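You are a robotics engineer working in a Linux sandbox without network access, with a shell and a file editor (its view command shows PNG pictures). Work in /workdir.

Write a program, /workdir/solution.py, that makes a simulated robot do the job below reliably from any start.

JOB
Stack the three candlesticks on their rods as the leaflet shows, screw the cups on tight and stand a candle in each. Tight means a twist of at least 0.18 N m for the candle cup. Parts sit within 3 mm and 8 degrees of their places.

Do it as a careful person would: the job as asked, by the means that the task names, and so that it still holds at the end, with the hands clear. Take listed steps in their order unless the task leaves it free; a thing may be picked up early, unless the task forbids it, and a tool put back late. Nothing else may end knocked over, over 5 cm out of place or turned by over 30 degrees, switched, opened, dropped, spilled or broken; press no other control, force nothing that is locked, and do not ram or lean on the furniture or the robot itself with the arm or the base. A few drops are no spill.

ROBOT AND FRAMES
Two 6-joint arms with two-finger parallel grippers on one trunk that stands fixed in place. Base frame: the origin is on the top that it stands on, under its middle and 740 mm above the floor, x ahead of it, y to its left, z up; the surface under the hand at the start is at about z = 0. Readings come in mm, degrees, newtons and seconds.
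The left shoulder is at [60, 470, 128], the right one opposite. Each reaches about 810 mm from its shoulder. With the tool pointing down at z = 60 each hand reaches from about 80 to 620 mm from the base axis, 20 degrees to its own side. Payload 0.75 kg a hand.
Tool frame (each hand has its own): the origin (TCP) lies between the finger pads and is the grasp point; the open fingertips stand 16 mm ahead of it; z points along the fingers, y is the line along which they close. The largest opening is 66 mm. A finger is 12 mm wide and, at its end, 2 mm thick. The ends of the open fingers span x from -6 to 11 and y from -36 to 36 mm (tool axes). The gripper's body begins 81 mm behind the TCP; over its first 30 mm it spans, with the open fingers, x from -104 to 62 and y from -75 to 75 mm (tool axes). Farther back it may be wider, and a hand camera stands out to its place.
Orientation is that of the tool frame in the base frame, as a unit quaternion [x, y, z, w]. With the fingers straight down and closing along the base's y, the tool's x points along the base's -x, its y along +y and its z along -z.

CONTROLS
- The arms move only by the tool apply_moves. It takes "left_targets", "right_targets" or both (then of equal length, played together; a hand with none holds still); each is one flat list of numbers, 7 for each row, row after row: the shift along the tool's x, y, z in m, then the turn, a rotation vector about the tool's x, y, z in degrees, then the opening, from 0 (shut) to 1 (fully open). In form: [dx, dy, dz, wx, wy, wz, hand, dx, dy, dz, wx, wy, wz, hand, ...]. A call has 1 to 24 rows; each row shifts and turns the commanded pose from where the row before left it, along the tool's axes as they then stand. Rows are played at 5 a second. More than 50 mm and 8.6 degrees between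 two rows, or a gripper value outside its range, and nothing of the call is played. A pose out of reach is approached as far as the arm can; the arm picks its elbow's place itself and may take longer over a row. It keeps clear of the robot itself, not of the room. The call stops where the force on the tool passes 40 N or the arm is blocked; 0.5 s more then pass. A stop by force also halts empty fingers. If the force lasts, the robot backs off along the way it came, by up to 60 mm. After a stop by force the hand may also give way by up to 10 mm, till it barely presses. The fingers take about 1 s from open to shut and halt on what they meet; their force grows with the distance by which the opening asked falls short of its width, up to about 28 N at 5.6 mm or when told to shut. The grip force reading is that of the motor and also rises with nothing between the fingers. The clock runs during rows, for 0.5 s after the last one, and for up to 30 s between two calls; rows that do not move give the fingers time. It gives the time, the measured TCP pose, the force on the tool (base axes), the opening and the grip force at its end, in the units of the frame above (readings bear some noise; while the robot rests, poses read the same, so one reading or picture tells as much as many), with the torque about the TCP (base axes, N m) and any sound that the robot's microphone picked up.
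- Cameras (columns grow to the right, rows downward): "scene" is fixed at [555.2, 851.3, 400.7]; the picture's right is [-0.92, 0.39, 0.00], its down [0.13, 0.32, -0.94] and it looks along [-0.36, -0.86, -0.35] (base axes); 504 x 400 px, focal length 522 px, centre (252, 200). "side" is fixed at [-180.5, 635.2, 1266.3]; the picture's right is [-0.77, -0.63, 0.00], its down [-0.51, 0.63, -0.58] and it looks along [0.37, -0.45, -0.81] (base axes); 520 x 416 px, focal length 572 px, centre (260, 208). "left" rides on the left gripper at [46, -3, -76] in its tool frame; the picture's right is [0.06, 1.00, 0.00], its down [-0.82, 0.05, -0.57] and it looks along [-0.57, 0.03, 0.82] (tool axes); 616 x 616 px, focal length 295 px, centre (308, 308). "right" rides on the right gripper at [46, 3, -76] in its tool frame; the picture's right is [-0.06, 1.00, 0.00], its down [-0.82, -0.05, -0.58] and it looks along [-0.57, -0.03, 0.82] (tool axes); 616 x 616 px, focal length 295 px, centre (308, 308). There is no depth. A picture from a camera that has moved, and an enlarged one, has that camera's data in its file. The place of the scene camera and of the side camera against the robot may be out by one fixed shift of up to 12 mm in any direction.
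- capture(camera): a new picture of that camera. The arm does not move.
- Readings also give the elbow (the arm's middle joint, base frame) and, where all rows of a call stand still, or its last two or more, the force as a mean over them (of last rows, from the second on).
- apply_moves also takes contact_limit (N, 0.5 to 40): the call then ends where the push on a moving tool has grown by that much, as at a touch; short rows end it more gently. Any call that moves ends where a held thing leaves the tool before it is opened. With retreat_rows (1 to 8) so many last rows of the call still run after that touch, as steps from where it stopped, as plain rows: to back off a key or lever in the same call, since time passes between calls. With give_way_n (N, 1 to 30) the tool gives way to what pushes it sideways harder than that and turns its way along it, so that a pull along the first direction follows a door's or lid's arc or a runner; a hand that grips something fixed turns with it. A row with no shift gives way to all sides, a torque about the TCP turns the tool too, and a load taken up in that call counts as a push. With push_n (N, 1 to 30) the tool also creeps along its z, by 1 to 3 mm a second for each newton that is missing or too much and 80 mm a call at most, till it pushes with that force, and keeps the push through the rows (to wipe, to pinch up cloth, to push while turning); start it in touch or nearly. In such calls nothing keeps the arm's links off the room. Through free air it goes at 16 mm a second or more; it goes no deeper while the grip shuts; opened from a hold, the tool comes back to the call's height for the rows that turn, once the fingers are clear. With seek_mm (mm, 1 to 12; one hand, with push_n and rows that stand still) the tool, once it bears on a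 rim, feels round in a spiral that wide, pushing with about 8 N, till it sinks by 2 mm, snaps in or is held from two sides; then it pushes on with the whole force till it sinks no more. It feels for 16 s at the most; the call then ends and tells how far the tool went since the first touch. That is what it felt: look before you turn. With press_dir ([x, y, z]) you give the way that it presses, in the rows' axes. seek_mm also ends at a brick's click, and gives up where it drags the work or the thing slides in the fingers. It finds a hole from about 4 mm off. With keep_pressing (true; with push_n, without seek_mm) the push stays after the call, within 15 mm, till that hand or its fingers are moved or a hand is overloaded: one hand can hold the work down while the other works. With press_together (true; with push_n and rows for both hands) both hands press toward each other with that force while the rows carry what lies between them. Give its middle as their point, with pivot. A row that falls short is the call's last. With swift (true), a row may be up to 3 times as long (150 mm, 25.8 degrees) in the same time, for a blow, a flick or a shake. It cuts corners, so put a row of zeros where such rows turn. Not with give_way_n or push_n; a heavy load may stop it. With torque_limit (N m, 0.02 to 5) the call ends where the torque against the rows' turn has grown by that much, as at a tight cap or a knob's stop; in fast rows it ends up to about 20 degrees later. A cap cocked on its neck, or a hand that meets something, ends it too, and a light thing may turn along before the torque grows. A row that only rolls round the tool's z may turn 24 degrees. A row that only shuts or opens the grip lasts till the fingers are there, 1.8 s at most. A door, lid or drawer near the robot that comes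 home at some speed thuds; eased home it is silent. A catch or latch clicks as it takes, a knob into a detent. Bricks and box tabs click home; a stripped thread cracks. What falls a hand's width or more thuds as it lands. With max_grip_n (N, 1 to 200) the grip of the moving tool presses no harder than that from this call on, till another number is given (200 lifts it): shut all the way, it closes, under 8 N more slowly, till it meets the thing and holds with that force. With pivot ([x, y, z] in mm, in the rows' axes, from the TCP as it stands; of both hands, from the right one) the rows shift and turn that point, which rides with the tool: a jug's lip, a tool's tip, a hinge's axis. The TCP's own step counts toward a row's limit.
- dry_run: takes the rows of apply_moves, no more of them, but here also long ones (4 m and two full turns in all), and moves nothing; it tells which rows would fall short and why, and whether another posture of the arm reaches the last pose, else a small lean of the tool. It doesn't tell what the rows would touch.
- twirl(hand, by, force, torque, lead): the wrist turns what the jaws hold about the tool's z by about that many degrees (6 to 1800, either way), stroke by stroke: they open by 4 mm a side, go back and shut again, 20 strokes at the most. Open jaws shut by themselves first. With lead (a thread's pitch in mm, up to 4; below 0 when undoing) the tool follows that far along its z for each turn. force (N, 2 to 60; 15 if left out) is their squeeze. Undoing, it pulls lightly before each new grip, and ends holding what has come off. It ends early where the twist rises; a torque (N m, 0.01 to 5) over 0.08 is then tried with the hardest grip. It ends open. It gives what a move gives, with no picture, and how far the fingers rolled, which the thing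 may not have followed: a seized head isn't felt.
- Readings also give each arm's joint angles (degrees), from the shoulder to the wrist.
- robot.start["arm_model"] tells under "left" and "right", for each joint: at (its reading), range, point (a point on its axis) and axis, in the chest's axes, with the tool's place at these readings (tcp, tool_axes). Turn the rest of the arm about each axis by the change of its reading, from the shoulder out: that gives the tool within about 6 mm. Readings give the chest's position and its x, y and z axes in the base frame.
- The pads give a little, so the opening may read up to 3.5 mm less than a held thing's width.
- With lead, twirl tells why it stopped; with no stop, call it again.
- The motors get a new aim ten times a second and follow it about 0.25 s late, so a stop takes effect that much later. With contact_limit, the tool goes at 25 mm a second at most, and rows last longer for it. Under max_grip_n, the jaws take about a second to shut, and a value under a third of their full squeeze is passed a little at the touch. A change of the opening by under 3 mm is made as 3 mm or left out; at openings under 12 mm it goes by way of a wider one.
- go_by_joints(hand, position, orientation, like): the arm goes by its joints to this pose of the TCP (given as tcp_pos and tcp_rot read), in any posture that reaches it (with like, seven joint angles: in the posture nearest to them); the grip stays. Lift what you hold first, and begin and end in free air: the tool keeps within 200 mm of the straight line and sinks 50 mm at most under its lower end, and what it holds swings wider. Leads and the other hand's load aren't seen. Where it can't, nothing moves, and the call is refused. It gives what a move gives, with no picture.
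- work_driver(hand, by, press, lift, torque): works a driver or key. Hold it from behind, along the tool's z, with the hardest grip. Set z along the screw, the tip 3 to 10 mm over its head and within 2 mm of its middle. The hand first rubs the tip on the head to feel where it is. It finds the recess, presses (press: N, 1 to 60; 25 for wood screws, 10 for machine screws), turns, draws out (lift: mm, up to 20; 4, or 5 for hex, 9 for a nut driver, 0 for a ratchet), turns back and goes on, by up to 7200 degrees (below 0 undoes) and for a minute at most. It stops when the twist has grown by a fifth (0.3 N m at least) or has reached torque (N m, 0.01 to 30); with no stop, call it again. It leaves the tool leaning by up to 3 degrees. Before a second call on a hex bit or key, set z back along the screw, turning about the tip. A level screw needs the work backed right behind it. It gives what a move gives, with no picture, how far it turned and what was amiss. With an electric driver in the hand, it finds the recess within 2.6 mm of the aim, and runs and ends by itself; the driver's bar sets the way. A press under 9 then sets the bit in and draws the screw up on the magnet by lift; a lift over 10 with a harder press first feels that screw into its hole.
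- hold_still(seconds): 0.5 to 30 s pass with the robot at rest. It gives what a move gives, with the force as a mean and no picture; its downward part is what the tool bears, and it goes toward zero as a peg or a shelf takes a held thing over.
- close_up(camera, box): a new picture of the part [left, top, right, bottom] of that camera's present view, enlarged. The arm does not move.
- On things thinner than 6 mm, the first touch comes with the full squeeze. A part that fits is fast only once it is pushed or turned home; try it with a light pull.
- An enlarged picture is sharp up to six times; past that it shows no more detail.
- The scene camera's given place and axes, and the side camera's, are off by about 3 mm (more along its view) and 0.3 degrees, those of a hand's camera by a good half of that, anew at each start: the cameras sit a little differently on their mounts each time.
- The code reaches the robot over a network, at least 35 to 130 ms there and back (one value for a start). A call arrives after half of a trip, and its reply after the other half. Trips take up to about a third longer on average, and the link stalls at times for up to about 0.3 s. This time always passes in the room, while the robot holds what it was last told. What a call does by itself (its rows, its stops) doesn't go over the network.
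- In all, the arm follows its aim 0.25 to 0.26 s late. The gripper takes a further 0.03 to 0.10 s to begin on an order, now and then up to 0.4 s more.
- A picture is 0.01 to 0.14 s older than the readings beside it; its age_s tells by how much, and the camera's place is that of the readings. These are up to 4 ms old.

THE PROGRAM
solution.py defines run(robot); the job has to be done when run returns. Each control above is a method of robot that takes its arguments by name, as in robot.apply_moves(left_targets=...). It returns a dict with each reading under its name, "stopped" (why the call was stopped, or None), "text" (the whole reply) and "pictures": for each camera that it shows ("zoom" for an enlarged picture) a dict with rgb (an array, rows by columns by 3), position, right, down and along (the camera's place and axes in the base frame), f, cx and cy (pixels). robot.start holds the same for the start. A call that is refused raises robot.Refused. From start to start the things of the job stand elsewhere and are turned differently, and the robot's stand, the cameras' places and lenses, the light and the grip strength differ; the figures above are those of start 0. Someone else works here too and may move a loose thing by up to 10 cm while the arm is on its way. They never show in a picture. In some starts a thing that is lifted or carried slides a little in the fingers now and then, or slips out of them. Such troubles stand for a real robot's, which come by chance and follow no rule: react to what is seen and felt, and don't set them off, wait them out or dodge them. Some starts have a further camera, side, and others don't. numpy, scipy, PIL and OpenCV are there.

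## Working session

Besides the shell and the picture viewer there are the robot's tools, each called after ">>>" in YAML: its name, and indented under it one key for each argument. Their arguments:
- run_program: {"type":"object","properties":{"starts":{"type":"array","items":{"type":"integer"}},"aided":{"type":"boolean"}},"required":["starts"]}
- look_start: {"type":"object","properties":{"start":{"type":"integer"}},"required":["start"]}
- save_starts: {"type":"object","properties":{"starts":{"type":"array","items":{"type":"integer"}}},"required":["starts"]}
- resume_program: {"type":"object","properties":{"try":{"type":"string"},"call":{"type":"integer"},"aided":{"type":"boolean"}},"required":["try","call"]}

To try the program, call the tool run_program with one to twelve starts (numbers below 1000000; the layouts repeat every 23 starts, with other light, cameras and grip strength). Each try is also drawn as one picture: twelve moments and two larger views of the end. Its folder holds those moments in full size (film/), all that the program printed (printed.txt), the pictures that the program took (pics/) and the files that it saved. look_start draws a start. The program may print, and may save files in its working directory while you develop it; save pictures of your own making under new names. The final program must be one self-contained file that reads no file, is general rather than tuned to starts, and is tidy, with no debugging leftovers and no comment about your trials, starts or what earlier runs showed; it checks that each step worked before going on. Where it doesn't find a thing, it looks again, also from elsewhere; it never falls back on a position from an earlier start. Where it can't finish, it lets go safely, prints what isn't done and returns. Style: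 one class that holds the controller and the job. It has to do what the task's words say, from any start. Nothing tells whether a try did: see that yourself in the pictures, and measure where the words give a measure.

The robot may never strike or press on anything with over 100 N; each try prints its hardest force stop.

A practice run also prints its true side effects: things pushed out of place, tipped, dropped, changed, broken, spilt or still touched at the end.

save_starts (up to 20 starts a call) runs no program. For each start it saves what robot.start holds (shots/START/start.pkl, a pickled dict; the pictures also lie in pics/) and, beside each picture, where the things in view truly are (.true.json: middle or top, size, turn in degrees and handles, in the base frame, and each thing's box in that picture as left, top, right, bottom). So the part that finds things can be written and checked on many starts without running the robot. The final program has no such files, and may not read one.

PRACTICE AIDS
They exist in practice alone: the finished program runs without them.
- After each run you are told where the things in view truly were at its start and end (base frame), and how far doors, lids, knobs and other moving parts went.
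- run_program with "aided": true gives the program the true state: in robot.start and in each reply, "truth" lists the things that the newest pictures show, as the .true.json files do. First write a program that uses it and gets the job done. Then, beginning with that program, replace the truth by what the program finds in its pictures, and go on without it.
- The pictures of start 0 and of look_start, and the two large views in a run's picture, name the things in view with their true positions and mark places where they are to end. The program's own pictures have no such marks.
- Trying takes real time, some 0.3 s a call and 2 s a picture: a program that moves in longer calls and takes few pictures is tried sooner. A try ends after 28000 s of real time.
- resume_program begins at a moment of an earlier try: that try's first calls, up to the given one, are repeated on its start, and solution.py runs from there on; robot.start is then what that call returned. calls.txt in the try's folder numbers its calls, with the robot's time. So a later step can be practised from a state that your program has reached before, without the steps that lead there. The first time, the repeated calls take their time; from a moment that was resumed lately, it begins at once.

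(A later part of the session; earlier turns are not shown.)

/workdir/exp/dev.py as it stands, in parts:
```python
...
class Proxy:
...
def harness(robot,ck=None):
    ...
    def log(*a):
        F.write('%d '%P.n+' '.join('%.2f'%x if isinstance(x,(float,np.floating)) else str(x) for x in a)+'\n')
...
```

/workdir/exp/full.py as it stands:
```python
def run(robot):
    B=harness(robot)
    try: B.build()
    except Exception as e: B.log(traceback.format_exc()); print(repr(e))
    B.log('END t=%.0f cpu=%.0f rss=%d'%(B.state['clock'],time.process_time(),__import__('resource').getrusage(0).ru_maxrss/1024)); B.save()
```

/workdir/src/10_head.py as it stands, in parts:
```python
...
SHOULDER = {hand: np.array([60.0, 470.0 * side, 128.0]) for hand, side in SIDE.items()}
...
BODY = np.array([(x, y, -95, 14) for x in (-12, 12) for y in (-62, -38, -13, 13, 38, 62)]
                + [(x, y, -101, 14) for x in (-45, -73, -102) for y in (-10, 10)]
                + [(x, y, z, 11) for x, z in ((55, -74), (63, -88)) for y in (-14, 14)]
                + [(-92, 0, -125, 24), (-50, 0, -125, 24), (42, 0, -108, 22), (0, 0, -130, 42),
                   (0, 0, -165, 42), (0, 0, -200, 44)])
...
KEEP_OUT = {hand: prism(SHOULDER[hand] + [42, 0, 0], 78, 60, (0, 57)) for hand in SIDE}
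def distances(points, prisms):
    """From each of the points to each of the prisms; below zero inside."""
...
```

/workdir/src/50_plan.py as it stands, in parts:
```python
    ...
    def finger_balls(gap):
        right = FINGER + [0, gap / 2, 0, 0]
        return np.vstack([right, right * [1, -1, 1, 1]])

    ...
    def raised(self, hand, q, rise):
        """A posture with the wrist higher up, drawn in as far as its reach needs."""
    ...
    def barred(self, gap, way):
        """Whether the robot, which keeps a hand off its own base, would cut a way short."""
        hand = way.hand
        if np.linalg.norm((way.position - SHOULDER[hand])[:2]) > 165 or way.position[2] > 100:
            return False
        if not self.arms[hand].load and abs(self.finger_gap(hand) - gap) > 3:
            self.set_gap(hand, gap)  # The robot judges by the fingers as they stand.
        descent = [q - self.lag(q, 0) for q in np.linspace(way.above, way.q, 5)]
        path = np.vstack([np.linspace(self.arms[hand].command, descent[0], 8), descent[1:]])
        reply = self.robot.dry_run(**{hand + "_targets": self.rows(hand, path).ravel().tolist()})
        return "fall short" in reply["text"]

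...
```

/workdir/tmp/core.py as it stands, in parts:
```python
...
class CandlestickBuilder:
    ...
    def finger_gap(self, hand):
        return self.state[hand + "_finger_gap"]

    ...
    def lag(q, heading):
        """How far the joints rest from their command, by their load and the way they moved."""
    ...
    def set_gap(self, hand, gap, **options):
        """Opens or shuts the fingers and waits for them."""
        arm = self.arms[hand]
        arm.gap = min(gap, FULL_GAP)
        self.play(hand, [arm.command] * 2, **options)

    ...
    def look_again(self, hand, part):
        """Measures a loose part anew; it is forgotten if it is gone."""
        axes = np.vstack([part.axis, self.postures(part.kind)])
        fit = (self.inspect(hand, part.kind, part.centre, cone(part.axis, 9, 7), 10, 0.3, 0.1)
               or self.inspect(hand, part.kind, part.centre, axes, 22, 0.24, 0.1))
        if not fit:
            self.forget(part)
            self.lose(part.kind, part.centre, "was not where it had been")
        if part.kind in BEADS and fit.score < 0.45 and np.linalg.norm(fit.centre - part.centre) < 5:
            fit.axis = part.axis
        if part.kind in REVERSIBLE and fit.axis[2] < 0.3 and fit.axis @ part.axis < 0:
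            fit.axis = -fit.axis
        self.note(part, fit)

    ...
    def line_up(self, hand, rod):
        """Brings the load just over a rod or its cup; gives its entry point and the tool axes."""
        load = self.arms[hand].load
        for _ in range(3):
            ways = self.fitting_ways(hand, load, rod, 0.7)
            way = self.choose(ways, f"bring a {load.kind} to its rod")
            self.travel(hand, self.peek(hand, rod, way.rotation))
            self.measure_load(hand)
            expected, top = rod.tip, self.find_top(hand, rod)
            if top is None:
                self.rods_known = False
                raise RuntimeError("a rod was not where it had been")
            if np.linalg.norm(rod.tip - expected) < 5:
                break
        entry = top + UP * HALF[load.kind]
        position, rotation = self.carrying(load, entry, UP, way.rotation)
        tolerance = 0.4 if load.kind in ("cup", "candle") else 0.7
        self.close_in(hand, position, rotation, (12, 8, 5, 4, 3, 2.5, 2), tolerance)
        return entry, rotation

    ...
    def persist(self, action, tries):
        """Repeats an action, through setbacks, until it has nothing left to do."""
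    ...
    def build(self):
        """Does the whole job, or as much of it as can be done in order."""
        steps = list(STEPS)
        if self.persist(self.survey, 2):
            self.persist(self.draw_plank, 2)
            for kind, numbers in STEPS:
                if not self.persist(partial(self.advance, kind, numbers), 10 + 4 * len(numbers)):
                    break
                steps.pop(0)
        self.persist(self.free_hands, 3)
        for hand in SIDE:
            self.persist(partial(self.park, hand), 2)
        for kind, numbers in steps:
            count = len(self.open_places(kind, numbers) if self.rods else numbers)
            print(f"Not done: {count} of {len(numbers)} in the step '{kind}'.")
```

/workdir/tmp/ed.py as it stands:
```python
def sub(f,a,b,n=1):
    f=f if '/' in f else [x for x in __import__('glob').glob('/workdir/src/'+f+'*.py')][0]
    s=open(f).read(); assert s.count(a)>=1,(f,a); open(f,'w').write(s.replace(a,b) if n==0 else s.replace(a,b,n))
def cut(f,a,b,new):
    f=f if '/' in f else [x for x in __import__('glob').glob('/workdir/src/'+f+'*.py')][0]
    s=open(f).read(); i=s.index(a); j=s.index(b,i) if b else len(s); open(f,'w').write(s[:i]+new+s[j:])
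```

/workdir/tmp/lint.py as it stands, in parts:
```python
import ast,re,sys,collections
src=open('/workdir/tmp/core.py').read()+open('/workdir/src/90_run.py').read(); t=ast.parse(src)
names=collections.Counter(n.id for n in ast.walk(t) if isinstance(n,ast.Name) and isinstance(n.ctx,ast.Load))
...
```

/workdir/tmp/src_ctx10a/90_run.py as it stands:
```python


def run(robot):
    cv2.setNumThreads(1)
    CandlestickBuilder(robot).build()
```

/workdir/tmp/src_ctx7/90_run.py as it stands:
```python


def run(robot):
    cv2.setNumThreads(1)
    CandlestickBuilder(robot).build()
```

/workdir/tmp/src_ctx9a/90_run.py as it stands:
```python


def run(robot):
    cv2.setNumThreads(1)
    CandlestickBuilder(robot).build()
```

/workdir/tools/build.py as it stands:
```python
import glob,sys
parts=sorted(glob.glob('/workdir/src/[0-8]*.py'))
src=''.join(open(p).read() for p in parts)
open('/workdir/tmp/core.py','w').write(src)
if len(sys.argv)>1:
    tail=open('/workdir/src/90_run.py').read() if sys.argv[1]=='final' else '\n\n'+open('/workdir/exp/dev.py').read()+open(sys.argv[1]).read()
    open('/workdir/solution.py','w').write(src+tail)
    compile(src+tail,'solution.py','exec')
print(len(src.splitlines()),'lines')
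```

```bash
cd /workdir; export OMP_NUM_THREADS=1; cat > tmp/t2.py <<'E'
import sys; sys.path.insert(0,'/workdir/tmp')
from ed import *
cut('50','''        hand = way.hand
        if np.linalg.norm((way.position - SHOULDER[hand])[:2]) > 165''','''        reply = self.robot.dry_run''','''        hand, arm = way.hand, self.arms[way.hand]
        balls = np.vstack([self.finger_balls(gap), BODY])
        points = way.position + balls[:, :3] @ way.rotation.T
        if (distances(points, KEEP_OUT[hand])[:, 0] - balls[:, 3]).min() > 50:
            return False
        if not arm.load and abs(self.finger_gap(hand) - gap) > 3:
            self.set_gap(hand, gap)  # The robot judges by the fingers as they stand.
        descent = [q - self.lag(q, 0) for q in np.linspace(way.above, way.q, 5)]
        path = np.vstack([np.linspace(arm.command, self.raised(hand, way.above, 60), 8), descent])
''')
sub('60','"was not where it had been"','"was not seen where it had been"')
sub('60','"a rod was not where it had been"','"a rod was not seen where it had been"')
sub('70','10 + 4 * len(numbers)','16 + 4 * len(numbers)')
E
python3 tmp/t2.py; grep -n -A16 "def barred" src/50_plan.py; cat > exp/e17.py <<'E'
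def run(robot):
    B=harness(robot,'/workdir/runs/047_start254/ck_537.pkl')
    f=B.barred
    def barred(g,w):
        n=B.robot.n; r=f(g,w)
        if B.robot.n>n: B.log('   barred',r,w.hand,np.degrees(w.q).round(),'%.1f'%w.cost)
        return r
    B.barred=barred
    try: B.persist(partial(B.advance,'small bead',(1,)),10)
    except Exception as e: B.log(traceback.format_exc()); print(repr(e))
    B.log('END t=%.0f'%B.state['clock'])
E
python3 tools/build.py exp/e17.py; python3 tmp/lint.py
```

```text
163:    def barred(self, gap, way):
164-        """Whether the robot, which keeps a hand off its own base, would cut a way short."""
165-        hand, arm = way.hand, self.arms[way.hand]
166-        balls = np.vstack([self.finger_balls(gap), BODY])
167-        points = way.position + balls[:, :3] @ way.rotation.T
168-        if (distances(points, KEEP_OUT[hand])[:, 0] - balls[:, 3]).min() > 50:
169-            return False
170-        if not arm.load and abs(self.finger_gap(hand) - gap) > 3:
171-            self.set_gap(hand, gap)  # The robot judges by the fingers as they stand.
172-        descent = [q - self.lag(q, 0) for q in np.linspace(way.above, way.q, 5)]
173-        path = np.vstack([np.linspace(arm.command, self.raised(hand, way.above, 60), 8), descent])
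174-        reply = self.robot.dry_run(**{hand + "_targets": self.rows(hand, path).ravel().tolist()})
175-        return "fall short" in reply["text"]
176-
177-    def choose(self, ways, task):
178-        """The best of the ways; it is noted, to be shunned if a setback follows."""
179-        if not ways:
2016 lines
152 methods
unused method __init__
no doc __init__ 11
unread attrs []
```

>>> resume_program:
  try: "047_start254"
  call: 537

```text
start 254: the program ran to its end; ended at 784 s after 62 calls; force stops 0; side effects: none; picture: runs/048_start254/film.png
truly, at the start (base frame, mm): candlestick plank middle [315.0, -65.0, 97.0], turned -90.0 degrees; bell foot middle [219.0, -310.0, 21.0], turned 28.0 degrees; large bead middle [254.0, -403.0, 25.0], turned -133.0 degrees; turned disc middle [348.0, -521.0, 13.0], turned -179.0 degrees; drip plate middle [484.0, -91.0, 14.0], turned -37.0 degrees; dinner candle middle [270.0, -476.0, 52.0], turned 88.0 degrees; bell foot middle [268.0, 309.0, 21.0], turned 177.0 degrees; turned spool middle [447.0, -461.0, 26.0], turned -55.0 degrees; large bead middle [153.0, -24.0, 18.0], turned -33.0 degrees; turned disc middle [465.0, 154.0, 15.0], turned -180.0 degrees; small bead middle [212.0, 403.0, 13.0], turned 179.0 degrees; drip plate middle [417.0, 340.0, 14.0], turned -144.0 degrees; dinner candle middle [471.0, -374.0, 52.0], turned -78.0 degrees; bell foot middle [205.0, -154.0, 21.0], turned 174.0 degrees; large bead middle [301.0, 402.0, 17.0], turned -161.0 degrees; turned disc middle [163.0, 191.0, 13.0], turned 102.0 degrees
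truly, at the end (base frame, mm): candlestick plank middle [315.0, -64.0, 97.0], turned -90.0 degrees; bell foot middle [315.0, -64.0, 53.0], turned 49.0 degrees; large bead middle [315.0, -64.0, 115.0], turned 7.0 degrees; turned disc middle [315.0, -164.0, 103.0], turned 8.0 degrees; drip plate middle [484.0, -91.0, 14.0], turned -37.0 degrees; dinner candle middle [270.0, -476.0, 52.0], turned 88.0 degrees; bell foot middle [316.0, 36.0, 53.0], turned -164.0 degrees; turned spool middle [315.0, -64.0, 82.0], turned -29.0 degrees; large bead middle [315.0, -164.0, 81.0], turned -166.0 degrees; turned disc middle [315.0, -64.0, 137.0], turned -174.0 degrees; small bead middle [316.0, -64.0, 154.0], turned -95.0 degrees; drip plate middle [417.0, 340.0, 14.0], turned -144.0 degrees; dinner candle middle [471.0, -374.0, 52.0], turned -78.0 degrees; bell foot middle [315.0, -164.0, 53.0], turned -170.0 degrees; large bead middle [315.0, 35.0, 81.0], turned 126.0 degrees; turned disc middle [316.0, 36.0, 103.0], turned -171.0 degrees
```

```bash
cd /workdir; cut -c1-130 runs/048_start254/log.txt | grep -v "load\|gap"
```

```text
537 MOVE small bead t=718 real=0 cpu=1
539    barred True left [ 24.   1. 152. -41.  64. -43.] 48.7
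540    barred True left [ 26.  -2. 155. -44.  62. -35.] 109.2
541    barred True left [ 17.  -9. 155. -38.  57. -49.] 15.7
542    barred False left [ 16.  -5. 152. -35.  60. -56.] 17.8
543    barred False left [  7. -14. 154. -30.  53. -66.] 9.4
544    barred False left [-10. -15. 151. -14.  52. -94.] 6.4
545    barred False left [ -24.  -11.  147.    1.   56. -117.] 4.6
546    barred False left [ -44.    0.  141.   19.   67. -147.] 3.9
547    barred False left [ -55.   14.  136.   26.   78. -165.] 14.3
548    barred True left [ 23.   1. 152. -41.  64. 136.] 42.2
549    barred True left [ 25.  -3. 155. -44.  62. 144.] 71.2
550    barred True left [ 16. -10. 155. -39.  57. 130.] 13.4
551    barred False left [ 15.  -5. 152. -36.  61. 123.] 21.5
552    barred False left [-11. -15. 151. -14.  51.  85.] 5.9
553    barred False left [-25. -10. 146.   1.  57.  62.] 3.5
554    barred False left [-45.   1. 141.  18.  67.  32.] 2.0
556    barred False right [ 64. -15. 153.  20.  24. -31.] 1.5
557    barred False right [  30.    6.  150.   67.   58. -151.] 10.5
558    barred False right [ 53. -16. 151.   9.  25. -11.] 1.2
558 pick left small bead [216.  402.5  12.3] [-0.1  1.   0.1] tilt 50
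559    barred True left [ 17.  -9. 155. -38.  57. -49.] 15.7
560    barred False left [ 16.  -5. 152. -35.  60. -56.] 17.8
564   inspect small bead OK sc 0.59 col 0.84 at [213.7 402.5  12. ] d [-2.3 -0.  -0.4] tilt 84.2
570   inspect small bead OK sc 0.53 col 0.88 at [225.1 390.4  60.2] d [-0.1  0.1  0.1] tilt 83.7
570 set_down left [200.  170.   19.5] [0. 0. 1.]
573   inspect small bead OK sc 0.54 col 0.60 at [199.3 170.2  46.9] d [-0.1 -0.1 -0. ] tilt 0.6
577   adopt small bead [200.  170.   19.5] [0. 0. 1.]  
579   inspect small bead OK sc 0.61 col 0.85 at [200.5 170.1  18. ] d [ 0.5  0.1 -1.5] tilt 0.4
579 MOVE small bead t=756 real=66 cpu=2
579 pick left small bead [200.5 170.1  18. ] [0. 0. 1.] tilt 20
581   inspect small bead OK sc 0.51 col 0.84 at [201.  170.2  19.3] d [0.4 0.1 1.3] tilt 0.4
587   inspect small bead OK sc 0.54 col 0.68 at [199.  170.9  69.9] d [-0.1  1.2 -0. ] tilt 0.5
589   inspect small bead OK sc 0.52 col 0.65 at [330.4 -70.  207.7] d [-0.  -0.  -0.1] tilt 0.6
590   inspect rod OK sc 0.53 col 1.00 at [317.6 -66.  183.8] d [ 0.6 -1.2 -1.2] tilt 0.0
593   lined [317.2 -65.2 195.5] off [-0.4  0.4  8.6]
596   lower 41.50 sunk 41.14 off [  0.7  -0.6 -41.1] F [ 10.4 -24.4   5.5]
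599   inspect small bead OK sc 0.44 col 0.74 at [318.1 -65.7 152.5] d [ 0.9 -0.5 -1. ] tilt 0.2
599 END t=784
```

```bash
cd /workdir; python3 tools/build.py exp/full.py; rm -rf runs/0[0-2]*/pics runs/03*/pics
```

```text
2016 lines
```

>>> run_program:
  starts: [293,294,295,277,291,296,282,284,278,285]

```text
start 293: the program ran to its end; ended at 1022 s after 921 calls; force stops 0; side effects: none; picture: runs/049_start293/film.png
truly, at the start (base frame, mm): candlestick plank middle [315.0, -65.0, 97.0], turned -90.0 degrees; bell foot middle [156.0, -362.0, 18.0], turned -91.0 degrees; large bead middle [466.0, -111.0, 25.0], turned 163.0 degrees; turned disc middle [263.0, -396.0, 15.0], turned -179.0 degrees; drip plate middle [438.0, -250.0, 14.0], turned 171.0 degrees; dinner candle middle [435.0, -363.0, 52.0], turned 81.0 degrees; bell foot middle [191.0, -43.0, 21.0], turned -149.0 degrees; turned spool middle [420.0, -487.0, 26.0], turned 153.0 degrees; large bead middle [400.0, 182.0, 25.0], turned -25.0 degrees; turned disc middle [402.0, 109.0, 15.0], turned -95.0 degrees; small bead middle [245.0, 194.0, 20.0], turned -178.0 degrees; drip plate middle [162.0, 187.0, 12.0], turned 96.0 degrees; dinner candle middle [477.0, -437.0, 52.0], turned 75.0 degrees; bell foot middle [173.0, -179.0, 21.0], turned 158.0 degrees; large bead middle [228.0, 134.0, 25.0], turned 75.0 degrees; turned disc middle [527.0, 207.0, 13.0], turned 10.0 degrees
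truly, at the end (base frame, mm): candlestick plank middle [318.0, -61.0, 97.0], turned -89.0 degrees; bell foot middle [319.0, -160.0, 53.0], turned 121.0 degrees; large bead middle [466.0, -111.0, 25.0], turned 163.0 degrees; turned disc middle [263.0, -396.0, 15.0], turned -179.0 degrees; drip plate middle [438.0, -250.0, 14.0], turned 171.0 degrees; dinner candle middle [435.0, -363.0, 52.0], turned 81.0 degrees; bell foot middle [318.0, -60.0, 53.0], turned 172.0 degrees; turned spool middle [420.0, -487.0, 26.0], turned 152.0 degrees; large bead middle [400.0, 182.0, 25.0], turned -25.0 degrees; turned disc middle [402.0, 109.0, 15.0], turned -95.0 degrees; small bead middle [245.0, 194.0, 20.0], turned -178.0 degrees; drip plate middle [162.0, 187.0, 12.0], turned 96.0 degrees; dinner candle middle [477.0, -437.0, 52.0], turned 75.0 degrees; bell foot middle [317.0, 39.0, 53.0], turned 123.0 degrees; large bead middle [228.0, 134.0, 25.0], turned 75.0 degrees; turned disc middle [527.0, 207.0, 13.0], turned 10.0 degrees
Setback: a foot did not come to sit in its place.
Setback: a foot was not seen where it had been.
Setback: a foot was not seen where it had been.
Setback: a foot is out of reach.
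Setback: a foot is out of reach.
Setback: a foot is out of reach.
Setback: a foot is out of reach.
Setback: a foot is out of reach.
Setback: a foot is out of reach.
Setback: a foot is out of reach.
Setback: a foot is out of reach.
Setback: a foot is out of reach.
Setback: a foot is out of reach.
Setback: a foot is out of reach.
Setback: a foot is out of reach.
Setback: a foot is out of reach.
Setback: a foot is out of reach.
Setback: a foot is out of reach.
Setback: a foot is out of reach.
Setback: a foot is out of reach.
Setback: a foot is out of reach.
Setback: a foot is out of reach.
Setback: a foot is out of reach.
Setback: a foot is out of reach.
Setback: a foot is out of reach.
Setback: a foot is out of reach.
Not done: 1 of 3 in the step 'foot'.
Not done: 1 of 1 in the step 'spool'.
Not done: 3 of 3 in the step 'large bead'.
Not done: 3 of 3 in the step 'disc'.
Not done: 1 of 1 in the step 'small bead'.
Not done: 3 of 3 in the step 'plate'.
Not done: 3 of 3 in the step 'cup'.
Not done: 3 of 3 in the step 'candle'.

start 294: the program ran to its end; ended at 1685 s after 1171 calls; force stops 0; side effects: none; picture: runs/049_start294/film.png
truly, at the start (base frame, mm): candlestick plank middle [312.0, -69.0, 97.0], turned -90.0 degrees; bell foot middle [340.0, -386.0, 21.0], turned 163.0 degrees; large bead middle [438.0, -246.0, 25.0], turned 15.0 degrees; turned disc middle [481.0, -318.0, 15.0], turned 92.0 degrees; drip plate middle [430.0, -485.0, 14.0], turned 122.0 degrees; dinner candle middle [203.0, -503.0, 52.0], turned -179.0 degrees; bell foot middle [432.0, -37.0, 21.0], turned -9.0 degrees; turned spool middle [454.0, -378.0, 26.0], turned -102.0 degrees; large bead middle [281.0, 292.0, 25.0], turned -170.0 degrees; turned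 disc middle [340.0, 167.0, 15.0], turned -98.0 degrees; small bead middle [403.0, 66.0, 20.0], turned 21.0 degrees; drip plate middle [219.0, 389.0, 12.0], turned 110.0 degrees; dinner candle middle [110.0, -227.0, 11.0], turned -90.0 degrees; bell foot middle [181.0, 96.0, 21.0], turned 172.0 degrees; large bead middle [429.0, 262.0, 25.0], turned 12.0 degrees; turned disc middle [515.0, 197.0, 15.0], turned 118.0 degrees
truly, at the end (base frame, mm): candlestick plank middle [312.0, -71.0, 97.0], turned -90.0 degrees; bell foot middle [313.0, -170.0, 53.0], turned -61.0 degrees; large bead middle [313.0, -170.0, 81.0], turned 74.0 degrees; turned disc middle [312.0, -171.0, 103.0], turned 125.0 degrees; drip plate middle [313.0, -171.0, 114.0], turned -149.0 degrees; dinner candle middle [312.0, 29.0, 180.0], turned 143.0 degrees; bell foot middle [313.0, -71.0, 53.0], turned 53.0 degrees; turned spool middle [313.0, -71.0, 82.0], turned -118.0 degrees; large bead middle [312.0, 29.0, 81.0], turned 173.0 degrees; turned disc middle [313.0, 29.0, 103.0], turned -87.0 degrees; small bead middle [312.0, -71.0, 153.0], turned 117.0 degrees; drip plate middle [313.0, -71.0, 169.0], turned -86.0 degrees; dinner candle middle [312.0, -71.0, 235.0], turned -84.0 degrees; bell foot middle [312.0, 29.0, 53.0], turned -132.0 degrees; large bead middle [313.0, -71.0, 115.0], turned -29.0 degrees; turned disc middle [313.0, -71.0, 137.0], turned 112.0 degrees
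Setback: there is no way to bring a small bead to its rod.
Setback: a plate slipped out of the left hand.
Setback: a candle slipped out of the left hand.

start 295: the program ran to its end; ended at 1600 s after 1043 calls; force stops 0; side effects: none; picture: runs/049_start295/film.png
truly, at the start (base frame, mm): candlestick plank middle [314.0, -68.0, 97.0], turned -90.0 degrees; bell foot middle [205.0, -381.0, 21.0], turned -30.0 degrees; large bead middle [426.0, -114.0, 25.0], turned -77.0 degrees; turned disc middle [200.0, -169.0, 15.0], turned -49.0 degrees; drip plate middle [475.0, -25.0, 14.0], turned -129.0 degrees; dinner candle middle [255.0, -489.0, 52.0], turned -30.0 degrees; bell foot middle [347.0, 124.0, 21.0], turned 7.0 degrees; turned spool middle [391.0, -505.0, 26.0], turned -36.0 degrees; large bead middle [462.0, 243.0, 25.0], turned 176.0 degrees; turned disc middle [306.0, 219.0, 15.0], turned 81.0 degrees; small bead middle [364.0, 400.0, 11.0], turned -45.0 degrees; drip plate middle [214.0, 141.0, 14.0], turned -167.0 degrees; dinner candle middle [389.0, -314.0, 52.0], turned 168.0 degrees; bell foot middle [236.0, 363.0, 21.0], turned 137.0 degrees; large bead middle [224.0, 290.0, 25.0], turned -1.0 degrees; turned disc middle [487.0, 346.0, 15.0], turned 79.0 degrees
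truly, at the end (base frame, mm): candlestick plank middle [313.0, -66.0, 97.0], turned -89.0 degrees; bell foot middle [315.0, -165.0, 53.0], turned 120.0 degrees; large bead middle [314.0, -165.0, 81.0], turned -55.0 degrees; turned disc middle [314.0, -165.0, 103.0], turned -56.0 degrees; drip plate middle [314.0, -165.0, 114.0], turned -121.0 degrees; dinner candle middle [314.0, -166.0, 180.0], turned 127.0 degrees; bell foot middle [313.0, -66.0, 53.0], turned 30.0 degrees; turned spool middle [313.0, -66.0, 82.0], turned 83.0 degrees; large bead middle [313.0, -66.0, 115.0], turned 139.0 degrees; turned disc middle [313.0, -66.0, 137.0], turned 75.0 degrees; small bead middle [313.0, -66.0, 153.0], turned -30.0 degrees; drip plate middle [312.0, 34.0, 114.0], turned -144.0 degrees; dinner candle middle [312.0, 34.0, 180.0], turned 99.0 degrees; bell foot middle [312.0, 34.0, 53.0], turned 167.0 degrees; large bead middle [312.0, 34.0, 81.0], turned -61.0 degrees; turned disc middle [312.0, 34.0, 103.0], turned 50.0 degrees

start 277: the program ran to its end; ended at 1541 s after 1027 calls; force stops 0; side effects: none; picture: runs/049_start277/film.png
truly, at the start (base frame, mm): candlestick plank middle [315.0, -65.0, 97.0], turned -90.0 degrees; bell foot middle [219.0, -310.0, 21.0], turned 28.0 degrees; large bead middle [254.0, -403.0, 25.0], turned -133.0 degrees; turned disc middle [348.0, -521.0, 13.0], turned -179.0 degrees; drip plate middle [484.0, -91.0, 14.0], turned -37.0 degrees; dinner candle middle [270.0, -476.0, 52.0], turned 88.0 degrees; bell foot middle [268.0, 309.0, 21.0], turned 177.0 degrees; turned spool middle [447.0, -461.0, 26.0], turned -55.0 degrees; large bead middle [153.0, -24.0, 18.0], turned -33.0 degrees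; turned disc middle [465.0, 154.0, 15.0], turned -180.0 degrees; small bead middle [212.0, 400.0, 13.0], turned 171.0 degrees; drip plate middle [417.0, 340.0, 14.0], turned -144.0 degrees; dinner candle middle [471.0, -374.0, 52.0], turned -78.0 degrees; bell foot middle [205.0, -154.0, 21.0], turned 174.0 degrees; large bead middle [301.0, 402.0, 17.0], turned -161.0 degrees; turned disc middle [163.0, 191.0, 13.0], turned 102.0 degrees
truly, at the end (base frame, mm): candlestick plank middle [314.0, -66.0, 97.0], turned -91.0 degrees; bell foot middle [312.0, -166.0, 53.0], turned 55.0 degrees; large bead middle [314.0, -66.0, 115.0], turned 6.0 degrees; turned disc middle [312.0, -166.0, 103.0], turned 8.0 degrees; drip plate middle [312.0, -166.0, 114.0], turned 7.0 degrees; dinner candle middle [313.0, -66.0, 235.0], turned 110.0 degrees; bell foot middle [315.0, 34.0, 53.0], turned -166.0 degrees; turned spool middle [314.0, -66.0, 82.0], turned -32.0 degrees; large bead middle [312.0, -166.0, 81.0], turned -153.0 degrees; turned disc middle [315.0, 34.0, 103.0], turned 126.0 degrees; small bead middle [314.0, -66.0, 153.0], turned -98.0 degrees; drip plate middle [314.0, -66.0, 169.0], turned 168.0 degrees; dinner candle middle [315.0, 34.0, 180.0], turned -33.0 degrees; bell foot middle [314.0, -67.0, 53.0], turned -162.0 degrees; large bead middle [315.0, 34.0, 81.0], turned 125.0 degrees; turned disc middle [314.0, -66.0, 137.0], turned -165.0 degrees

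start 291: the program ran to its end; ended at 1760 s after 1257 calls; force stops 0; side effects: none; picture: runs/049_start291/film.png
truly, at the start (base frame, mm): candlestick plank middle [318.0, 7.0, 97.0], turned -173.0 degrees; bell foot middle [483.0, -145.0, 21.0], turned 71.0 degrees; large bead middle [198.0, -385.0, 25.0], turned 1.0 degrees; turned disc middle [190.0, -242.0, 15.0], turned 79.0 degrees; drip plate middle [455.0, -379.0, 14.0], turned 160.0 degrees; dinner candle middle [493.0, -227.0, 52.0], turned 132.0 degrees; bell foot middle [324.0, 246.0, 21.0], turned -7.0 degrees; turned spool middle [270.0, -151.0, 26.0], turned -100.0 degrees; large bead middle [397.0, 416.0, 25.0], turned 125.0 degrees; turned disc middle [185.0, 132.0, 15.0], turned 31.0 degrees; small bead middle [184.0, 449.0, 11.0], turned 172.0 degrees; drip plate middle [496.0, 324.0, 14.0], turned -45.0 degrees; dinner candle middle [116.0, -150.0, 11.0], turned -89.0 degrees; bell foot middle [312.0, 399.0, 21.0], turned -169.0 degrees; large bead middle [491.0, 236.0, 25.0], turned 65.0 degrees; turned disc middle [160.0, 228.0, 12.0], turned -82.0 degrees
truly, at the end (base frame, mm): candlestick plank middle [306.0, 38.0, 97.0], turned -162.0 degrees; bell foot middle [210.0, 5.0, 53.0], turned -156.0 degrees; large bead middle [211.0, 5.0, 81.0], turned 62.0 degrees; turned disc middle [211.0, 5.0, 103.0], turned 61.0 degrees; drip plate middle [211.0, 5.0, 114.0], turned -166.0 degrees; dinner candle middle [211.0, 6.0, 180.0], turned -146.0 degrees; bell foot middle [401.0, 69.0, 53.0], turned 16.0 degrees; turned spool middle [306.0, 37.0, 82.0], turned -61.0 degrees; large bead middle [401.0, 69.0, 81.0], turned 89.0 degrees; turned disc middle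 [306.0, 37.0, 137.0], turned 76.0 degrees; small bead middle [306.0, 37.0, 153.0], turned -32.0 degrees; drip plate middle [305.0, 37.0, 169.0], turned -66.0 degrees; dinner candle middle [401.0, 69.0, 180.0], turned 155.0 degrees; bell foot middle [306.0, 37.0, 53.0], turned 124.0 degrees; large bead middle [305.0, 37.0, 115.0], turned 70.0 degrees; turned disc middle [401.0, 69.0, 103.0], turned -46.0 degrees
Setback: a foot was not seen where it had been.

start 296: the program ran to its end; ended at 1782 s after 1241 calls; force stops 0; side effects: none; picture: runs/049_start296/film.png
truly, at the start (base frame, mm): candlestick plank middle [315.0, -15.0, 97.0], turned -90.0 degrees; bell foot middle [209.0, -138.0, 21.0], turned 39.0 degrees; large bead middle [458.0, -350.0, 25.0], turned -21.0 degrees; turned disc middle [205.0, -301.0, 15.0], turned -157.0 degrees; drip plate middle [298.0, -326.0, 14.0], turned -64.0 degrees; dinner candle middle [121.0, -359.0, 11.0], turned -107.0 degrees; bell foot middle [297.0, 442.0, 19.0], turned -158.0 degrees; turned spool middle [492.0, -56.0, 26.0], turned -13.0 degrees; large bead middle [333.0, 170.0, 25.0], turned 173.0 degrees; turned disc middle [514.0, 297.0, 15.0], turned -110.0 degrees; small bead middle [203.0, 382.0, 20.0], turned 16.0 degrees; drip plate middle [460.0, 210.0, 14.0], turned -177.0 degrees; dinner candle middle [291.0, -221.0, 52.0], turned 108.0 degrees; bell foot middle [177.0, 198.0, 21.0], turned 99.0 degrees; large bead middle [126.0, 11.0, 18.0], turned 108.0 degrees; turned disc middle [223.0, 303.0, 15.0], turned -96.0 degrees
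truly, at the end (base frame, mm): candlestick plank middle [310.0, -26.0, 97.0], turned -91.0 degrees; bell foot middle [309.0, -125.0, 53.0], turned 116.0 degrees; large bead middle [310.0, -26.0, 115.0], turned 17.0 degrees; turned disc middle [309.0, -126.0, 103.0], turned 173.0 degrees; drip plate middle [309.0, -126.0, 114.0], turned -87.0 degrees; dinner candle middle [309.0, -26.0, 235.0], turned -32.0 degrees; bell foot middle [311.0, 74.0, 53.0], turned 93.0 degrees; turned spool middle [310.0, -26.0, 82.0], turned -5.0 degrees; large bead middle [311.0, 74.0, 81.0], turned -153.0 degrees; turned disc middle [310.0, -26.0, 137.0], turned -136.0 degrees; small bead middle [310.0, -26.0, 153.0], turned 98.0 degrees; drip plate middle [311.0, 74.0, 114.0], turned 141.0 degrees; dinner candle middle [309.0, -126.0, 180.0], turned 129.0 degrees; bell foot middle [310.0, -26.0, 53.0], turned 127.0 degrees; large bead middle [309.0, -125.0, 81.0], turned -144.0 degrees; turned disc middle [311.0, 74.0, 103.0], turned -157.0 degrees

start 282: the program ran to its end; ended at 1630 s after 1203 calls; force stops 0; side effects: none; picture: runs/049_start282/film.png
truly, at the start (base frame, mm): candlestick plank middle [334.0, -87.0, 97.0], turned -87.0 degrees; bell foot middle [231.0, -351.0, 21.0], turned -64.0 degrees; large bead middle [227.0, -531.0, 17.0], turned -151.0 degrees; turned disc middle [155.0, -92.0, 11.0], turned 156.0 degrees; drip plate middle [478.0, -120.0, 14.0], turned 164.0 degrees; dinner candle middle [110.0, -317.0, 11.0], turned -90.0 degrees; bell foot middle [220.0, 19.0, 21.0], turned -20.0 degrees; turned spool middle [417.0, -428.0, 26.0], turned -177.0 degrees; large bead middle [324.0, 193.0, 25.0], turned -54.0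 degrees; turned disc middle [400.0, 268.0, 15.0], turned -6.0 degrees; small bead middle [345.0, 115.0, 20.0], turned -75.0 degrees; drip plate middle [503.0, 247.0, 14.0], turned 161.0 degrees; dinner candle middle [483.0, -352.0, 52.0], turned -151.0 degrees; bell foot middle [464.0, 339.0, 21.0], turned -90.0 degrees; large bead middle [223.0, 171.0, 25.0], turned -113.0 degrees; turned disc middle [184.0, 336.0, 15.0], turned 35.0 degrees
truly, at the end (base frame, mm): candlestick plank middle [332.0, -88.0, 97.0], turned -87.0 degrees; bell foot middle [337.0, -187.0, 53.0], turned -99.0 degrees; large bead middle [332.0, -88.0, 115.0], turned 10.0 degrees; turned disc middle [337.0, -187.0, 103.0], turned 51.0 degrees; drip plate middle [338.0, -188.0, 114.0], turned -99.0 degrees; dinner candle middle [332.0, -88.0, 235.0], turned -61.0 degrees; bell foot middle [332.0, -88.0, 53.0], turned -7.0 degrees; turned spool middle [332.0, -88.0, 82.0], turned -126.0 degrees; large bead middle [327.0, 11.0, 81.0], turned -93.0 degrees; turned disc middle [327.0, 12.0, 103.0], turned -29.0 degrees; small bead middle [333.0, -88.0, 153.0], turned -68.0 degrees; drip plate middle [333.0, -88.0, 169.0], turned 143.0 degrees; dinner candle middle [337.0, -188.0, 180.0], turned -106.0 degrees; bell foot middle [327.0, 11.0, 53.0], turned -50.0 degrees; large bead middle [337.0, -188.0, 81.0], turned -166.0 degrees; turned disc middle [332.0, -87.0, 137.0], turned 156.0 degrees
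Setback: a large bead was not seen where it had been.
Setback: there is no way to set a cup down.

start 284: the program ran to its end; ended at 1724 s after 1184 calls; force stops 0; side effects: none; picture: runs/049_start284/film.png
truly, at the start (base frame, mm): candlestick plank middle [315.0, -65.0, 97.0], turned -90.0 degrees; bell foot middle [426.0, -274.0, 21.0], turned -77.0 degrees; large bead middle [289.0, -552.0, 18.0], turned -173.0 degrees; turned disc middle [273.0, -383.0, 15.0], turned 38.0 degrees; drip plate middle [200.0, -43.0, 14.0], turned -15.0 degrees; dinner candle middle [116.0, -337.0, 11.0], turned 90.0 degrees; bell foot middle [156.0, 320.0, 18.0], turned -140.0 degrees; turned spool middle [197.0, -494.0, 26.0], turned -48.0 degrees; large bead middle [412.0, 215.0, 25.0], turned 135.0 degrees; turned disc middle [451.0, 98.0, 15.0], turned 107.0 degrees; small bead middle [383.0, 324.0, 20.0], turned -8.0 degrees; drip plate middle [469.0, 365.0, 14.0], turned 53.0 degrees; dinner candle middle [242.0, -192.0, 52.0], turned -158.0 degrees; bell foot middle [157.0, 198.0, 18.0], turned 160.0 degrees; large bead middle [260.0, 125.0, 25.0], turned -177.0 degrees; turned disc middle [321.0, 307.0, 15.0], turned 166.0 degrees
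truly, at the end (base frame, mm): candlestick plank middle [313.0, -67.0, 97.0], turned -90.0 degrees; bell foot middle [313.0, -167.0, 53.0], turned -70.0 degrees; large bead middle [313.0, -167.0, 81.0], turned 41.0 degrees; turned disc middle [313.0, -167.0, 103.0], turned 172.0 degrees; drip plate middle [313.0, -166.0, 114.0], turned -11.0 degrees; dinner candle middle [313.0, -67.0, 235.0], turned 79.0 degrees; bell foot middle [314.0, 33.0, 53.0], turned 4.0 degrees; turned spool middle [313.0, -67.0, 82.0], turned 152.0 degrees; large bead middle [313.0, 33.0, 81.0], turned 137.0 degrees; turned disc middle [313.0, -67.0, 137.0], turned 113.0 degrees; small bead middle [313.0, -66.0, 153.0], turned -152.0 degrees; drip plate middle [313.0, 33.0, 114.0], turned 12.0 degrees; dinner candle middle [313.0, 33.0, 180.0], turned 171.0 degrees; bell foot middle [314.0, -67.0, 53.0], turned -102.0 degrees; large bead middle [313.0, -67.0, 115.0], turned -155.0 degrees; turned disc middle [313.0, 33.0, 103.0], turned 93.0 degrees

start 278: the program ran to its end; ended at 1476 s after 1067 calls; force stops 0; side effects: none; picture: runs/049_start278/film.png
truly, at the start (base frame, mm): candlestick plank middle [315.0, -65.0, 97.0], turned -90.0 degrees; bell foot middle [449.0, -95.0, 21.0], turned -156.0 degrees; large bead middle [263.0, -580.0, 16.0], turned 1.0 degrees; turned disc middle [195.0, -397.0, 15.0], turned -126.0 degrees; drip plate middle [385.0, -308.0, 14.0], turned 87.0 degrees; dinner candle middle [205.0, -498.0, 52.0], turned 176.0 degrees; bell foot middle [413.0, 3.0, 21.0], turned 49.0 degrees; turned spool middle [156.0, -205.0, 22.0], turned -110.0 degrees; large bead middle [154.0, 299.0, 17.0], turned 156.0 degrees;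 turned disc middle [372.0, 379.0, 15.0], turned -165.0 degrees; small bead middle [451.0, 304.0, 20.0], turned 37.0 degrees; drip plate middle [225.0, 61.0, 14.0], turned -95.0 degrees; dinner candle middle [294.0, -299.0, 52.0], turned -33.0 degrees; bell foot middle [218.0, 188.0, 21.0], turned 83.0 degrees; large bead middle [180.0, -62.0, 25.0], turned -15.0 degrees; turned disc middle [197.0, 379.0, 15.0], turned 20.0 degrees
truly, at the end (base frame, mm): candlestick plank middle [312.0, -64.0, 97.0], turned -90.0 degrees; bell foot middle [312.0, -63.0, 53.0], turned -151.0 degrees; large bead middle [312.0, -64.0, 115.0], turned -20.0 degrees; turned disc middle [312.0, -163.0, 103.0], turned 7.0 degrees; drip plate middle [313.0, -164.0, 114.0], turned 18.0 degrees; dinner candle middle [312.0, -64.0, 235.0], turned 33.0 degrees; bell foot middle [313.0, -163.0, 53.0], turned 88.0 degrees; turned spool middle [312.0, -64.0, 82.0], turned 147.0 degrees; large bead middle [312.0, 36.0, 81.0], turned -114.0 degrees; turned disc middle [312.0, 36.0, 103.0], turned 164.0 degrees; small bead middle [312.0, -64.0, 153.0], turned -1.0 degrees; drip plate middle [312.0, -64.0, 169.0], turned -146.0 degrees; dinner candle middle [313.0, -164.0, 180.0], turned -11.0 degrees; bell foot middle [312.0, 36.0, 53.0], turned 92.0 degrees; large bead middle [313.0, -164.0, 81.0], turned -62.0 degrees; turned disc middle [312.0, -64.0, 137.0], turned -175.0 degrees

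start 285: the program ran to its end; ended at 1554 s after 1084 calls; force stops 0; side effects: none; picture: runs/049_start285/film.png
truly, at the start (base frame, mm): candlestick plank middle [315.0, -65.0, 97.0], turned -90.0 degrees; bell foot middle [439.0, -67.0, 21.0], turned 43.0 degrees; large bead middle [213.0, -185.0, 25.0], turned -99.0 degrees; turned disc middle [165.0, -93.0, 13.0], turned -145.0 degrees; drip plate middle [358.0, -525.0, 11.0], turned 144.0 degrees; dinner candle middle [395.0, -138.0, 52.0], turned 99.0 degrees; bell foot middle [446.0, 245.0, 21.0], turned 39.0 degrees; turned spool middle [227.0, -329.0, 26.0], turned 179.0 degrees; large bead middle [348.0, 197.0, 25.0], turned -87.0 degrees; turned disc middle [486.0, 160.0, 15.0], turned -131.0 degrees; small bead middle [366.0, 124.0, 20.0], turned 125.0 degrees; drip plate middle [493.0, 56.0, 14.0], turned 85.0 degrees; dinner candle middle [199.0, -466.0, 52.0], turned -86.0 degrees; bell foot middle [256.0, 226.0, 21.0], turned -62.0 degrees; large bead middle [153.0, -10.0, 16.0], turned 125.0 degrees; turned disc middle [399.0, 339.0, 15.0], turned -4.0 degrees
truly, at the end (base frame, mm): candlestick plank middle [313.0, -72.0, 97.0], turned -91.0 degrees; bell foot middle [312.0, -172.0, 53.0], turned 167.0 degrees; large bead middle [313.0, -72.0, 115.0], turned -99.0 degrees; turned disc middle [311.0, -172.0, 103.0], turned 105.0 degrees; drip plate middle [312.0, -172.0, 114.0], turned -129.0 degrees; dinner candle middle [312.0, -172.0, 180.0], turned -28.0 degrees; bell foot middle [315.0, 27.0, 53.0], turned 48.0 degrees; turned spool middle [313.0, -72.0, 82.0], turned -171.0 degrees; large bead middle [315.0, 28.0, 81.0], turned -65.0 degrees;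 turned disc middle [313.0, -73.0, 137.0], turned -155.0 degrees; small bead middle [314.0, -72.0, 153.0], turned 144.0 degrees; drip plate middle [315.0, 28.0, 114.0], turned 16.0 degrees; dinner candle middle [313.0, -72.0, 235.0], turned 116.0 degrees; bell foot middle [313.0, -72.0, 53.0], turned -78.0 degrees; large bead middle [311.0, -172.0, 81.0], turned -25.0 degrees; turned disc middle [314.0, 28.0, 103.0], turned -35.0 degrees
Setback: a plate was not seen where it had been.
```

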